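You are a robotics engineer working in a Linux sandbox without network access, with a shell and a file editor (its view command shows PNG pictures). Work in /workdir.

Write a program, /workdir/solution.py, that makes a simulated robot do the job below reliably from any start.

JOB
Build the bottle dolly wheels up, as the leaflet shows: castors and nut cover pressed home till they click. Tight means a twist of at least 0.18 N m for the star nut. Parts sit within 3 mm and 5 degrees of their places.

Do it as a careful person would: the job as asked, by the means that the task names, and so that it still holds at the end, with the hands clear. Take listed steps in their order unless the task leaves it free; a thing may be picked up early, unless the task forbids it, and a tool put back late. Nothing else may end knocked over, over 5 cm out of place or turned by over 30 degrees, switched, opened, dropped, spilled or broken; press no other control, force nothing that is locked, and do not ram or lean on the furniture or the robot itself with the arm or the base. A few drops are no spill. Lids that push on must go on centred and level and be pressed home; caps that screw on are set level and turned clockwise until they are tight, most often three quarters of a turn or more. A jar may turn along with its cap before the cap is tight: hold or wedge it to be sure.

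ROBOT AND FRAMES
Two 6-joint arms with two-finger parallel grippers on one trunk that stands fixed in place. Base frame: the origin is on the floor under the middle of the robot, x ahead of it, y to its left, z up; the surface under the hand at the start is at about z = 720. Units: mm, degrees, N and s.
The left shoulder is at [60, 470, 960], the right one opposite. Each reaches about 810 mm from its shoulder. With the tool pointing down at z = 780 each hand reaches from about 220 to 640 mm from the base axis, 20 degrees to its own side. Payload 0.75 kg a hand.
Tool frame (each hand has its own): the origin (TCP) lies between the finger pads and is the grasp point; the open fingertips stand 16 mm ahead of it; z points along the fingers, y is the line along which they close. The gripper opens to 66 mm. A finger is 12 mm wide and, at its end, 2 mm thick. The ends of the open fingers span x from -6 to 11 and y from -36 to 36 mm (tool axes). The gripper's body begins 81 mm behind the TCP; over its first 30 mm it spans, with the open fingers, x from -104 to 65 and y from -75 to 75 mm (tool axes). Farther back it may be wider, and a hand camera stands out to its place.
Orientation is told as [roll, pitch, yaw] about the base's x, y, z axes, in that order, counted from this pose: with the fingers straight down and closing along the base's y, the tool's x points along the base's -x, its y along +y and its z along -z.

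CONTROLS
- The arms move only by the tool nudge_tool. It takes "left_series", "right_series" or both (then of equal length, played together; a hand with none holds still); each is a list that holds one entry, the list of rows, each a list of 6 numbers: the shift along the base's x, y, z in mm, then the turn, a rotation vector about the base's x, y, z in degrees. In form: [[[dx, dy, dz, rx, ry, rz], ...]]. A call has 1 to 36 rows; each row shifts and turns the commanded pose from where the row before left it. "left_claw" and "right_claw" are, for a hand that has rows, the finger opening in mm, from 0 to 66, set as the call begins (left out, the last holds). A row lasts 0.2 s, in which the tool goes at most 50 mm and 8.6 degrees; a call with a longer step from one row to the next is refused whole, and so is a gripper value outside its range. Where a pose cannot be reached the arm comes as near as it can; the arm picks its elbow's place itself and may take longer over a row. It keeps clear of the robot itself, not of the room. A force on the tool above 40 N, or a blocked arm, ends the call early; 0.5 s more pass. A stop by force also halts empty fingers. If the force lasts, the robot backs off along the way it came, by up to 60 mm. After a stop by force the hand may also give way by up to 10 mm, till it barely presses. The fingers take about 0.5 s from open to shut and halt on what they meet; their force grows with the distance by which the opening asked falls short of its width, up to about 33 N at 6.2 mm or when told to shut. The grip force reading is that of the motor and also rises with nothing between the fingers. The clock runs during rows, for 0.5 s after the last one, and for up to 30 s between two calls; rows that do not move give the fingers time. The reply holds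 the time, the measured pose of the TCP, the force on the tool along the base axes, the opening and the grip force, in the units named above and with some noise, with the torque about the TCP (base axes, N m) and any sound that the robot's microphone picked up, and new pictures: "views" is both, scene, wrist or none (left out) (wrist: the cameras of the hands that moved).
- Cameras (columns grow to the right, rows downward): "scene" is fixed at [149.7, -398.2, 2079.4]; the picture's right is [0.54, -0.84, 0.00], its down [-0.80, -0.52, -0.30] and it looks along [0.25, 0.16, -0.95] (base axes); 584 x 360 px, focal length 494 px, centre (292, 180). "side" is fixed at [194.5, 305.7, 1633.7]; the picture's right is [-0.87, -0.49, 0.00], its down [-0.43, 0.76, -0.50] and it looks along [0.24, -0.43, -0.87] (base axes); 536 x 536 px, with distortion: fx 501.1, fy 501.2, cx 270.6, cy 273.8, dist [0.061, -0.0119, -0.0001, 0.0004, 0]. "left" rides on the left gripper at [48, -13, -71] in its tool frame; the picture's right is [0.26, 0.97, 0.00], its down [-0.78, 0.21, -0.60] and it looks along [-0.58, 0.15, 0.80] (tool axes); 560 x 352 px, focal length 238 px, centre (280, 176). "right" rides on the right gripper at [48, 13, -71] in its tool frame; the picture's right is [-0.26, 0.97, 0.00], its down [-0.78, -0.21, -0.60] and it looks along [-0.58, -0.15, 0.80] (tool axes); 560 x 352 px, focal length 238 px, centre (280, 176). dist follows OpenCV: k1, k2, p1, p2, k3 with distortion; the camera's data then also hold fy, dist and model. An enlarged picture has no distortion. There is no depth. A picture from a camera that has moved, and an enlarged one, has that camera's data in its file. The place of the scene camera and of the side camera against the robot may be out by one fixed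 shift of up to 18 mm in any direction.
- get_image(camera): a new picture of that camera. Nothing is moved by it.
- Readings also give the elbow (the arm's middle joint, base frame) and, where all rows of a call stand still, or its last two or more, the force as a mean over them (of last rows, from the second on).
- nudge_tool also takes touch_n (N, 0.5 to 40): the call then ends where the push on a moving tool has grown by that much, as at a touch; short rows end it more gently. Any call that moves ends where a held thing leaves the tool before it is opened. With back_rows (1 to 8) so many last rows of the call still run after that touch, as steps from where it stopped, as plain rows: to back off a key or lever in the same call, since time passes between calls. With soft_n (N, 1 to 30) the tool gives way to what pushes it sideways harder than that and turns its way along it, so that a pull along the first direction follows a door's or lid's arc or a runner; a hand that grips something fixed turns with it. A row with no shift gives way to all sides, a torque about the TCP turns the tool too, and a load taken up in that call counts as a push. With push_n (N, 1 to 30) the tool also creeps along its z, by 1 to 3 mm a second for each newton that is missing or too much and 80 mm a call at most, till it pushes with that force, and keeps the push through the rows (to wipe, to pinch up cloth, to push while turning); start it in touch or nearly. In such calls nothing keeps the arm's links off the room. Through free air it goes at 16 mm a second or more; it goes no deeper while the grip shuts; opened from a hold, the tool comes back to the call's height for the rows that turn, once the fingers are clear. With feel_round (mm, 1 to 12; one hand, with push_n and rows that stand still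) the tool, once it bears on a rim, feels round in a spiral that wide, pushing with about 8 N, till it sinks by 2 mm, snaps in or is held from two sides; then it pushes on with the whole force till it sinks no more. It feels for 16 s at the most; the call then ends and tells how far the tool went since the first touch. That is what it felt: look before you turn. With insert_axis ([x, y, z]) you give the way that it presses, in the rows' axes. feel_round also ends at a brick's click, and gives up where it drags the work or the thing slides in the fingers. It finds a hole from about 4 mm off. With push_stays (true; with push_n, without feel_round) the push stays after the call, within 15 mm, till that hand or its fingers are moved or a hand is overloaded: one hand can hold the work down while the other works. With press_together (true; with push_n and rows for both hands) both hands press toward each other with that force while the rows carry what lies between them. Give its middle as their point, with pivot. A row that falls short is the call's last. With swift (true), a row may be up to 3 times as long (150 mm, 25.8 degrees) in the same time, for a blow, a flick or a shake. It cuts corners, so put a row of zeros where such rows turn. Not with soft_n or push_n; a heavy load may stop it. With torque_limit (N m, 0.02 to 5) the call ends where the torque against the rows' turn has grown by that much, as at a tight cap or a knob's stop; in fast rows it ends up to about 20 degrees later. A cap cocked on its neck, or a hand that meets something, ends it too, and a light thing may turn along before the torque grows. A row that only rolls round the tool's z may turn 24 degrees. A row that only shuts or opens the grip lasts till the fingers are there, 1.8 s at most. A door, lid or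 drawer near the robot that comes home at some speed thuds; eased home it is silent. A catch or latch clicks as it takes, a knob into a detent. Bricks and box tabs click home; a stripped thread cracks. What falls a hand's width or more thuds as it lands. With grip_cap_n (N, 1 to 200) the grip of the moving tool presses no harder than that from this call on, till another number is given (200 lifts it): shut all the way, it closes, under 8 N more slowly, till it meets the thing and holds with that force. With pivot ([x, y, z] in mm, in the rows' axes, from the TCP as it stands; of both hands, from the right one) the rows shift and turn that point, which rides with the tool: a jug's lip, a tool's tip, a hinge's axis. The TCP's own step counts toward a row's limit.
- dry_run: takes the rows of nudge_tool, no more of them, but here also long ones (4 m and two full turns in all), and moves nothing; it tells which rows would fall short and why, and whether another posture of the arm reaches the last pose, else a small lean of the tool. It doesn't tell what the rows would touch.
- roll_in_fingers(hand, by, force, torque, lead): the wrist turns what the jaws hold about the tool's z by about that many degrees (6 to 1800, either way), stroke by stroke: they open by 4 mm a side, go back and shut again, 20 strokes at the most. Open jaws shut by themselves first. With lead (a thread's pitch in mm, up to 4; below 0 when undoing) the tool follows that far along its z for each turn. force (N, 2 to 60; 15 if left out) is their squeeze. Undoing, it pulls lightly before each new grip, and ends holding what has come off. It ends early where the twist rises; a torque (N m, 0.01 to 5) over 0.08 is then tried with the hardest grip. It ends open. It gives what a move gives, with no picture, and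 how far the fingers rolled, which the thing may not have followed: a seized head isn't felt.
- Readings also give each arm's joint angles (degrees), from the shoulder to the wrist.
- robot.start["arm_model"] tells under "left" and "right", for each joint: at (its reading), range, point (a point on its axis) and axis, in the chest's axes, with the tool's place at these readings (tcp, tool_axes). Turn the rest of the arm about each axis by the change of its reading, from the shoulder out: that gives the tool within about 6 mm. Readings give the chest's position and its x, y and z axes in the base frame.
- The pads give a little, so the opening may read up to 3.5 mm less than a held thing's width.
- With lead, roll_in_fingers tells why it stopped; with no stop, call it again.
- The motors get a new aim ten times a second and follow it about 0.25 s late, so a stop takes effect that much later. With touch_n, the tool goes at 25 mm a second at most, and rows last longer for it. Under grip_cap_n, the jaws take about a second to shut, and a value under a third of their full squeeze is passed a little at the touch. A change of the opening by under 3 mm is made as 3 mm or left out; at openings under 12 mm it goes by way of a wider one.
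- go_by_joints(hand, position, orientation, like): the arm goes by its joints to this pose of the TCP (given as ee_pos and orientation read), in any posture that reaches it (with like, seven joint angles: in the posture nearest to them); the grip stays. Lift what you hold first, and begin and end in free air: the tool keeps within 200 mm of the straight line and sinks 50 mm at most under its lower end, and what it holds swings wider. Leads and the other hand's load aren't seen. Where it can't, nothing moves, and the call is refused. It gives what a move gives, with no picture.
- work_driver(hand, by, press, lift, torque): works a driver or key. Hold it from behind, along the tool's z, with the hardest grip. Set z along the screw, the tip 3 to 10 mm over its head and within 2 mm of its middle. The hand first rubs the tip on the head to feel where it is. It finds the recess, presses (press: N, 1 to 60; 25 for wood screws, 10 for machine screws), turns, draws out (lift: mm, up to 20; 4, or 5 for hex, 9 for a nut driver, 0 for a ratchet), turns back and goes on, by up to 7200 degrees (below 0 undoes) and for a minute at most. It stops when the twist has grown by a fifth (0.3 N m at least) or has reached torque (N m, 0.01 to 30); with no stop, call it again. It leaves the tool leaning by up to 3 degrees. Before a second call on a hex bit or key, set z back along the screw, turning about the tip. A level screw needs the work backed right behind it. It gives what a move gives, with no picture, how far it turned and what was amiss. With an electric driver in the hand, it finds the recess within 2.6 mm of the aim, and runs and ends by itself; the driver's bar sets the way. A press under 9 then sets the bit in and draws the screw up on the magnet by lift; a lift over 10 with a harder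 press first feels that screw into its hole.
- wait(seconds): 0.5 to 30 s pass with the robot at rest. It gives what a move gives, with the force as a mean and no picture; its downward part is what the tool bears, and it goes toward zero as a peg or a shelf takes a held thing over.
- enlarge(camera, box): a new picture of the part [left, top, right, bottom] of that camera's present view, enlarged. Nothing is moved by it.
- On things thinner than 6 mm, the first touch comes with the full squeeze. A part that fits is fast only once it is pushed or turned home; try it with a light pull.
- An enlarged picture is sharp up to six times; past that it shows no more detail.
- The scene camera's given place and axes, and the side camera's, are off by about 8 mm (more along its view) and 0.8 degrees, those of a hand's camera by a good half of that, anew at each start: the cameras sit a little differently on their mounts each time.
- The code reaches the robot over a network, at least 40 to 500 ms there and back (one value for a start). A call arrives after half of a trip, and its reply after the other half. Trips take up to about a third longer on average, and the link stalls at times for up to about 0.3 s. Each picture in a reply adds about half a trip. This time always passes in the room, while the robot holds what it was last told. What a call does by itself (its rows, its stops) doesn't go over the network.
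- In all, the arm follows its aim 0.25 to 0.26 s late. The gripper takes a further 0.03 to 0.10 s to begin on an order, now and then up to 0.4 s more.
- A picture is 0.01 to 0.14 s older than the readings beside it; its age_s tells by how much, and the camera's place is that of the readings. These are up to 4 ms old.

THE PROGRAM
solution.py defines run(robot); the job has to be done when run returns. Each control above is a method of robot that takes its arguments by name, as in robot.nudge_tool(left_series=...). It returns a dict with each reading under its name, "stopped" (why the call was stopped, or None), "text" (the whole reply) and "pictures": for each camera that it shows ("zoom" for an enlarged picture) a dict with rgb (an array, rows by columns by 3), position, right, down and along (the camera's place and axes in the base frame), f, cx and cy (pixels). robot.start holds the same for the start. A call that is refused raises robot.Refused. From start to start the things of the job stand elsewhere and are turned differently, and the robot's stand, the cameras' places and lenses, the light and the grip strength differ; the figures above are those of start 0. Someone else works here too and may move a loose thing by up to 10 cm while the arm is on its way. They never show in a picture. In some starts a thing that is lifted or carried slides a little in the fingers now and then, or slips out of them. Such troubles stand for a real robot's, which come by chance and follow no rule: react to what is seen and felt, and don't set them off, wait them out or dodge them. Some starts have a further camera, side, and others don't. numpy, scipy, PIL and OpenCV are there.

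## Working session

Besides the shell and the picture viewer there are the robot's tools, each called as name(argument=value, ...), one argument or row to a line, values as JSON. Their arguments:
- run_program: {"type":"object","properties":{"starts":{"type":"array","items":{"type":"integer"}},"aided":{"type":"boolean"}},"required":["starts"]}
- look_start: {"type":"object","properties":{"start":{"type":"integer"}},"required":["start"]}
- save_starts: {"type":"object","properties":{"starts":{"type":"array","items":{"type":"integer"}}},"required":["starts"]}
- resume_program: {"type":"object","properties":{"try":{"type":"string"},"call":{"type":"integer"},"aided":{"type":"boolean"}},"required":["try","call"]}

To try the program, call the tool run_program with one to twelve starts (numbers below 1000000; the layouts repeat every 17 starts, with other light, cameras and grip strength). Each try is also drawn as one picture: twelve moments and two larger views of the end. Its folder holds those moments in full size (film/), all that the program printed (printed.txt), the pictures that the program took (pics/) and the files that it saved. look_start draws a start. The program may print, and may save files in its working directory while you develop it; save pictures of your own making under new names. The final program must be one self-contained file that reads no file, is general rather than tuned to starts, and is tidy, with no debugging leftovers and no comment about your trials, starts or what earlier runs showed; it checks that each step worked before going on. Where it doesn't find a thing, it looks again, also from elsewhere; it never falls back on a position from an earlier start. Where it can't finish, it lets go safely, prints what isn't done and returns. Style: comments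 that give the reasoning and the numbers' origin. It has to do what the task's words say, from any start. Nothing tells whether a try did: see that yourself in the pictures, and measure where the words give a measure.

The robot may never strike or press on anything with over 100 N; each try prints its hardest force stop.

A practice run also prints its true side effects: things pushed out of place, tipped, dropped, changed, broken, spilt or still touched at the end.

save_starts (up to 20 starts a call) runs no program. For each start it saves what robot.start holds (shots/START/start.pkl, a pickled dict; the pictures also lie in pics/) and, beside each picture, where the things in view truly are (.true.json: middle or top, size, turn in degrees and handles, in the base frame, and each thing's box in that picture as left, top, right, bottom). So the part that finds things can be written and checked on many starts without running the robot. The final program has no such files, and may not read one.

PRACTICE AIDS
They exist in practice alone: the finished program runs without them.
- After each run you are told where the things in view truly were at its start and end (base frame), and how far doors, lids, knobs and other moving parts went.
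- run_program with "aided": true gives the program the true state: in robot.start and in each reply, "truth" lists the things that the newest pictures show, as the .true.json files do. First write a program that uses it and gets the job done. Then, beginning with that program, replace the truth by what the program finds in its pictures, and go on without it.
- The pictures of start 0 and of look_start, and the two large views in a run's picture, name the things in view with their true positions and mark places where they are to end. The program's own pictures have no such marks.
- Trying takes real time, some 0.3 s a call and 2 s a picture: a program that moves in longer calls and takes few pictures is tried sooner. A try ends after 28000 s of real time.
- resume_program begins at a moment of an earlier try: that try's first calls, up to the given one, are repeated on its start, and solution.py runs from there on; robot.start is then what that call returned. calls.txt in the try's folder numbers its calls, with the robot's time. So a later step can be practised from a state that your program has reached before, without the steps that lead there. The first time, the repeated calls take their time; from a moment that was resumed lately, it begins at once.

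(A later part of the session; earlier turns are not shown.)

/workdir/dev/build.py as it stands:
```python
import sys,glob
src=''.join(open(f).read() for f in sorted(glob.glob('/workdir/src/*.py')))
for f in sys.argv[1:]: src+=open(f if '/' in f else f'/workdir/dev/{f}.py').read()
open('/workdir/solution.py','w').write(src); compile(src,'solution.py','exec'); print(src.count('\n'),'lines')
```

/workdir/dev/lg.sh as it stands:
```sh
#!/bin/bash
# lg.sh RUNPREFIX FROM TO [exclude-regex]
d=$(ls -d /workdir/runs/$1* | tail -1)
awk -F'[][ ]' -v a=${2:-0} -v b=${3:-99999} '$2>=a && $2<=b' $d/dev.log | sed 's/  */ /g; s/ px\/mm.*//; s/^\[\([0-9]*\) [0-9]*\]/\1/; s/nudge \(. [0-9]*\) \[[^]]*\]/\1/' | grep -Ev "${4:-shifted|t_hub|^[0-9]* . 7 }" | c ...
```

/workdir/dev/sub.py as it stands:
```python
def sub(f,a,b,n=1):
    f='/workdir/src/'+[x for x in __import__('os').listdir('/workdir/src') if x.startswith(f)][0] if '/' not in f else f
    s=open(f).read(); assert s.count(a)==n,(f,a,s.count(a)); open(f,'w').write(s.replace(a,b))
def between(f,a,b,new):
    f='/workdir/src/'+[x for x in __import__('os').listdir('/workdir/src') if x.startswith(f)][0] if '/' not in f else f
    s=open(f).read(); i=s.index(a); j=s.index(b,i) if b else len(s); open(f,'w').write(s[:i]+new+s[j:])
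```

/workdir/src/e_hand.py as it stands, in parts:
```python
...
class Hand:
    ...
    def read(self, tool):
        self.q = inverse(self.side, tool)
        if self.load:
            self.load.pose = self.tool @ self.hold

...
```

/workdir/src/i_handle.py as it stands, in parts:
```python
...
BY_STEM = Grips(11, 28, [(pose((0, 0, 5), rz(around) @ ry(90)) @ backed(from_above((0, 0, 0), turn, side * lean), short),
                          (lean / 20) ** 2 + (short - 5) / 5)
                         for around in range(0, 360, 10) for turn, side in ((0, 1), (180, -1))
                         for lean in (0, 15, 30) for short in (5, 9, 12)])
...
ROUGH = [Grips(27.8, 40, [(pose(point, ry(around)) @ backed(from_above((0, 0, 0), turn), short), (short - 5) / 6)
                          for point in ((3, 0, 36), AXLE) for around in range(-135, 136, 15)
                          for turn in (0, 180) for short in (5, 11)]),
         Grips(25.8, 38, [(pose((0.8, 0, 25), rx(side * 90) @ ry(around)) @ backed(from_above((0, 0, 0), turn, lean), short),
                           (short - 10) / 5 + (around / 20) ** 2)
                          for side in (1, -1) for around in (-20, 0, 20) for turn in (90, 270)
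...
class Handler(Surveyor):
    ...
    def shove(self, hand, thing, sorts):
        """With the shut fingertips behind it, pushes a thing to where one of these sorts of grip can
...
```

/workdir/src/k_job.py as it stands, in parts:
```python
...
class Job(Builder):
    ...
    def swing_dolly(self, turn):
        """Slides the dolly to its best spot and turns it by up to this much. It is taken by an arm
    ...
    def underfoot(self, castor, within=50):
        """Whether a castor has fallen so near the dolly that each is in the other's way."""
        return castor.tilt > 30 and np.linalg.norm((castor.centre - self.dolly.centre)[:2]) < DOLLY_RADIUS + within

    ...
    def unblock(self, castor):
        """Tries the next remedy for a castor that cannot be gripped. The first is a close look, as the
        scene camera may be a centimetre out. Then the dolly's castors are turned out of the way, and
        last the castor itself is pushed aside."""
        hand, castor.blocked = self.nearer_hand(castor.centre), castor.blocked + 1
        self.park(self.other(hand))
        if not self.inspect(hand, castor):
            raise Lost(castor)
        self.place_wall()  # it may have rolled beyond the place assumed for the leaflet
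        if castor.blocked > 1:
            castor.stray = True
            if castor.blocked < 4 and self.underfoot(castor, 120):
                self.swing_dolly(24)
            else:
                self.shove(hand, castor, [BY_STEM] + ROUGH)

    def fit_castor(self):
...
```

resume_program(
  try="056_start165",
  call=677,
)

```text
start 165: the program ran to its end; ended at 1107 s after 36 calls; force stops 0; side effects: none; picture: runs/060_start165/film.png
truly, at the start (base frame, mm): dolly hub middle [290.0, -71.0, 745.0], turned -131.0 degrees; dolly arm middle [229.0, 232.0, 736.0], turned -106.0 degrees; dolly arm middle [282.0, 217.0, 736.0], turned -106.0 degrees; dolly arm middle [336.0, 201.0, 736.0], turned -106.0 degrees; dolly arm middle [390.0, 185.0, 736.0], turned -106.0 degrees; dolly arm middle [444.0, 170.0, 736.0], turned -106.0 degrees; clamp plate middle [234.0, -345.0, 731.0], turned -3.0 degrees; star nut middle [195.0, -455.0, 734.0], turned -90.0 degrees; nut cover middle [271.0, -430.0, 729.0], turned -60.0 degrees; castor middle [343.0, -333.0, 755.0], turned 0.0 degrees; castor middle [477.0, -456.0, 737.0], turned 157.0 degrees; castor middle [343.0, -457.0, 755.0], turned 0.0 degrees; castor middle [451.0, -307.0, 745.0], turned -50.0 degrees; castor middle [413.0, -426.0, 755.0], turned 0.0 degrees; first castor wheel middle [350.0, -333.0, 778.0], turned to -0.0 degrees (shut 0.0, open 360.0); third castor wheel middle [350.0, -457.0, 778.0], turned to -0.0 degrees (shut 0.0, open 360.0)
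truly, at the end (base frame, mm): dolly hub middle [361.0, -83.0, 745.0], turned 48.0 degrees; dolly arm middle [397.0, -2.0, 733.0], turned 66.0 degrees; dolly arm middle [294.0, -25.0, 733.0], turned 140.0 degrees; dolly arm middle [285.0, -129.0, 733.0], turned -148.0 degrees; dolly arm middle [449.0, -93.0, 733.0], turned -7.0 degrees; dolly arm middle [380.0, -170.0, 733.0], turned -77.0 degrees; clamp plate middle [360.0, -83.0, 754.0], turned 6.0 degrees; star nut middle [361.0, -83.0, 772.0], turned 35.0 degrees; nut cover middle [361.0, -83.0, 783.0], turned -21.0 degrees; castor middle [255.0, 9.0, 759.0], turned 139.0 degrees; castor middle [418.0, 45.0, 759.0], turned 65.0 degrees; castor middle [240.0, -156.0, 759.0], turned -150.0 degrees; castor middle [447.0, -249.0, 745.0], turned -41.0 degrees; castor middle [392.0, -221.0, 759.0], turned -77.0 degrees; loose right pink cabinet door middle [592.0, 627.0, 855.0], turned 132.0 degrees; cabinet top panel middle [234.0, -915.0, 740.0], turned -94.0 degrees
truly, parts that move: first castor wheel turns from 0 (shut) to 360 (open) degrees: -0 at the start, -0.1 to -0 on the way, -0.1 at the end; third castor wheel turns from 0 (shut) to 360 (open) degrees: -0 at the start, -0 to -0 on the way, -0 at the end; second castor wheel turns from 0 (shut) to 360 (open) degrees: -12.1 at the start, -12.1 to -12.1 on the way, -12.1 at the end; fourth castor wheel turns from 0 (shut) to 360 (open) degrees: -4.5 at the start, -4.5 to -0 on the way, -0.6 at the end; fifth castor wheel turns from 0 (shut) to 360 (open) degrees: 0 at the start, 0 to 0 on the way, 0 at the end
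```

```bash
cd /workdir; W=170 dev/lg.sh 060 677 725 | grep -v 'TEXT stops\|lined up' | head -70
```

```text
677 > unblock castor
678 l 23 -> [262.5, 639.7, 1059.4] F [2.9, 1.7, 2.7] M [0.06, -0.01, 0.03] w 42.9 
679 r 14 {'right_claw': 66.0} -> [459.7, -339.7, 820.2] F [-4.0, -1.5, 1.6] M [-0.01, 0.03, 0.09] w 65.4 
680 fit#325 castor e0.44 w0.42 c0.88 s0.96 [ 455.6 -314.8 741.4] yaw -62.7 tilt 51.9
680 fit#326 castor e0.70 w0.65 c0.91 s1.00 [ 454.8 -311.8 747.1] yaw -51.3 tilt 63.8
681 fit#327 tray e0.75 w0.68 c0.96 s0.29 [ 307. -390.7 733.8] yaw -0.4 tilt 0.1
681 > shove right castor
682 r 35 {'right_claw': 2.0} -> [450.6, -362.9, 816.7] F [0.5, -1.5, 2.0] M [0.02, 0.03, -0.05] w 1.4 
683 fit#328 castor e0.64 w0.61 c0.92 s0.90 [ 455.3 -311.8 747.1] yaw -51.5 tilt 63.4
684 r 8 -> [453.0, -362.2, 793.6] F [0.6, 0.0, 1.9] M [0.0, 0.11, -0.02] w 1.4 
685 r 8 -> [449.6, -362.1, 791.0] F [0.4, 0.4, 1.5] M [0.01, 0.05, -0.01] w 1.4 
686 r 5 -> [450.5, -361.9, 762.1] F [0.5, 0.1, 1.8] M [0.0, 0.06, 0.05] w 1.4 
687 r 11 {'touch_n': 12} -> [448.9, -338.4, 760.8] F [-3.2, -3.4, 3.5] M [0.06, -0.02, 0.06] w 1.3 
688 r 2 -> [449.0, -338.3, 760.7] F [-0.4, -1.4, 2.4] M [-0.03, 0.02, -0.03] w 1.4 
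689 AFTER [ 455.34 -302.8 747.15]
689 > unblock castor
690 r 4 {'right_claw': 66.0} -> [429.6, -306.0, 828.7] F [4.0, 2.2, -1.9] M [-0.03, 0.07, 0.03] w 65.9 
691 fit#329 castor e0.35 w0.24 c0.64 s1.00 [ 453.6 -298.5 746.4] yaw -53.9 tilt 58.9
691 fit#330 castor e0.71 w0.68 c0.86 s1.00 [ 454.4 -292.2 747.2] yaw -49.0 tilt 64.2
692 fit#331 tray e0.65 w0.62 c0.98 s0.29 [ 309.2 -380. 733.8] yaw 1.1 tilt 0.1
692 > shove right castor
693 r 4 {'right_claw': 2.0} -> [449.7, -343.0, 816.3] F [-3.1, -0.9, 0.8] M [0.0, -0.07, -0.05] w 1.6 
694 fit#332 castor e0.65 w0.63 c0.91 s0.91 [ 454.8 -292.3 747.1] yaw -49.1 tilt 63.8
695 r 8 -> [450.7, -343.0, 792.3] F [0.2, -0.4, 1.9] M [0.0, 0.06, 0.02] w 1.6 
696 r 5 -> [450.9, -343.0, 761.5] F [1.5, -0.6, 1.1] M [-0.01, 0.01, 0.01] w 1.6 
697 r 12 {'touch_n': 12} -> [449.9, -319.8, 759.8] F [-3.5, -3.3, 1.9] M [0.07, -0.06, 0.05] w 1.4 
698 r 2 -> [450.1, -319.6, 759.8] F [-0.6, -1.1, 1.9] M [0.0, 0.07, -0.05] w 1.4 
699 AFTER [ 454.78 -283.27 747.14]
699 > unblock castor
700 r 4 {'right_claw': 66.0} -> [429.6, -286.0, 827.4] F [4.2, 2.1, -2.6] M [-0.03, 0.05, -0.02] w 65.9 
701 fit#333 castor e0.36 w0.25 c0.65 s1.00 [ 454. -281.1 746.2] yaw -52.9 tilt 54.0
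701 fit#334 castor e0.68 w0.65 c0.88 s1.00 [ 454.6 -273.3 747.1] yaw -44.8 tilt 64.2
702 fit#335 tray e0.64 w0.63 c0.99 s0.28 [ 313.6 -369.2 733.6] yaw 3.6 tilt 0.1
702 fit#336 dolly e0.00 w0.00 c0.00 s0.00 [13.7 0.3 40.5] yaw 0.0 tilt 0.0
702 > shove right castor
703 r 4 {'right_claw': 2.0} -> [451.2, -321.3, 814.9] F [-5.7, -1.6, -0.3] M [-0.05, -0.07, -0.03] w 1.3 
704 fit#337 castor e0.65 w0.62 c0.91 s0.88 [ 455.3 -273.3 747.2] yaw -45.1 tilt 63.7
705 r 8 -> [451.6, -321.5, 792.0] F [0.6, -1.1, 1.4] M [-0.01, 0.08, 0.02] w 1.3 
706 r 5 -> [451.8, -321.5, 761.7] F [1.4, -0.4, 2.0] M [-0.02, 0.06, 0.02] w 1.3 
707 r 10 {'touch_n': 12} -> [450.3, -300.1, 759.7] F [-3.4, -4.3, 3.1] M [0.09, -0.05, 0.02] w 1.0 
708 r 2 -> [450.6, -299.7, 759.6] F [-0.2, -1.4, 2.8] M [-0.02, 0.03, -0.08] w 1.0 
709 r 8 -> [450.7, -300.1, 807.7] F [-0.3, 0.2, -3.1] M [0.02, -0.06, -0.01] w 1.3 
709 AFTER [ 455.31 -264.27 747.19]
710 r 4 {'right_claw': 66.0} -> [429.6, -267.8, 827.2] F [4.2, 1.4, -2.5] M [-0.04, 0.05, 0.08] w 65.9 
711 fit#338 castor e0.36 w0.26 c0.74 s1.00 [ 453.1 -259.8 745.8] yaw -46.0 tilt 59.5
711 fit#339 castor e0.71 w0.70 c0.92 s1.00 [ 453.3 -253.7 747. ] yaw -41.7 tilt 64.2
712 fit#340 tray e0.60 w0.55 c0.98 s0.27 [ 316.1 -355.5 733.6] yaw 5.4 tilt 0.1
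712 fit#341 dolly e0.00 w0.00 c0.00 s0.00 [13.7 0.3 40.5] yaw 0.0 tilt 0.0
712 > withdraw right
713 r 27 -> [258.8, -636.3, 1058.9] F [2.3, -2.2, 1.0] M [-0.04, -0.05, 0.07] w 65.9 
713 > withdraw left
```

```bash
cd /workdir; python3 - <<'EOF'
exec(open('/workdir/dev/sub.py').read())
sub('k','''        if castor.blocked > 1:
            castor.stray = True
            if castor.blocked < 4 and self.underfoot(castor, 120):
                self.swing_dolly(24)
            else:
                self.shove(hand, castor, [BY_STEM] + ROUGH)
''','''        if castor.blocked > 1:
            castor.stray, swings = True, 2 * self.underfoot(castor, 120)  # the gripper is 158 wide
            if castor.blocked <= 1 + swings:
                self.swing_dolly(24)
            elif castor.blocked <= 3 + swings:  # a tray may go along, and must stay within 5 cm
                self.shove(hand, castor, [BY_STEM] + ROUGH)
''')
EOF
cat dev/mockall.sh; time dev/mockall.sh 2>&1 | tail -20
```

```text
#!/bin/bash
cd /workdir; echo ${@:-0 1 2 3 4 5 6 7 8 9 10 11 12 13 14 15 16} | tr ' ' '\n' | OMP_NUM_THREADS=1 OPENBLAS_NUM_THREADS=1 xargs -P2 -n1 python3 dev/mock.py 2>&1 | sort -n
0 336 calls 33s: a1 sw a2 sw a3 sw a4 sw !left nogrip arm BN move left a5 P N C c1 c2 sw c3 sw HO c4 sw HO c5 
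1 278 calls 28s: a1 a2 a3 a4 a5 P N C c1 sw c2 c3 HO c4 move right sw HO c5 
2 277 calls 33s: a1 a2 a3 a4 a5 P N C c1 c2 sw c3 HO c4 move right sw HO c5 
3 309 calls 38s: a1 a2 a3 a4 a5 P N C c1 HO c2 sw HO c3 sw HO c4 sw sw HO c5 
4 288 calls 31s: a1 a2 a3 a4 a5 P N C c1 c2 HO c3 sw HO c4 move right sw HO c5 
5 264 calls 26s: a1 a2 sw a3 a4 a5 P N C c1 c2 sw c3 sw c4 HO c5 
6 300 calls 25s: a1 a2 sw a3 a4 !left nogrip arm BN move left a5 P N C c1 sw c2 c3 HO c4 move right sw HO c5 
7 264 calls 27s: a1 a2 a3 a4 a5 P N C c1 c2 sw c3 sw c4 sw HO c5 
8 254 calls 22s: a1 a2 a3 a4 a5 P N C c1 sw c2 c3 sw c4 sw c5 
9 300 calls 29s: a1 !left nogrip arm BN move left a2 sw !left nogrip arm BN move left a3 !left nogrip arm BN move left a4 a5 P N C c1 c2 c3 sw c4 sw HO c5 
10 359 calls 31s: a1 sw a2 sw a3 sw !left nogrip arm BN move left a4 sw !left nogrip arm BN move left a5 P N C c1 c2 sw HO c3 sw HO c4 sw HO c5 
11 279 calls 27s: a1 a2 a3 a4 !left nogrip arm BN move left a5 P N C c1 c2 sw c3 sw c4 move right HO c5 
12 298 calls 28s: a1 a2 a3 a4 !left nogrip arm BN move left a5 P N C c1 c2 sw c3 sw HO c4 sw sw HO c5 
13 304 calls 35s: a1 a2 a3 a4 a5 P N !right nogrip nut cover drag right nut cover C c1 sw c2 HO c3 sw HO c4 sw sw HO c5 
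14 254 calls 24s: a1 a2 a3 a4 a5 P N C c1 c2 sw c3 sw c4 sw c5 
15 320 calls 26s: move right a1 sw a2 sw a3 sw a4 sw !left nogrip arm BN move left a5 P N C c1 c2 c3 c4 sw HO c5 
16 331 calls 31s: a1 sw a2 sw a3 sw a4 sw !left nogrip arm BN move left a5 P N C c1 c2 c3 sw HO c4 move right sw HO c5 
real	4m22.985s
user	8m21.565s
sys	0m5.541s
```

```bash
cd /workdir; python3 dev/build.py hooks
```

```text
2681 lines
```

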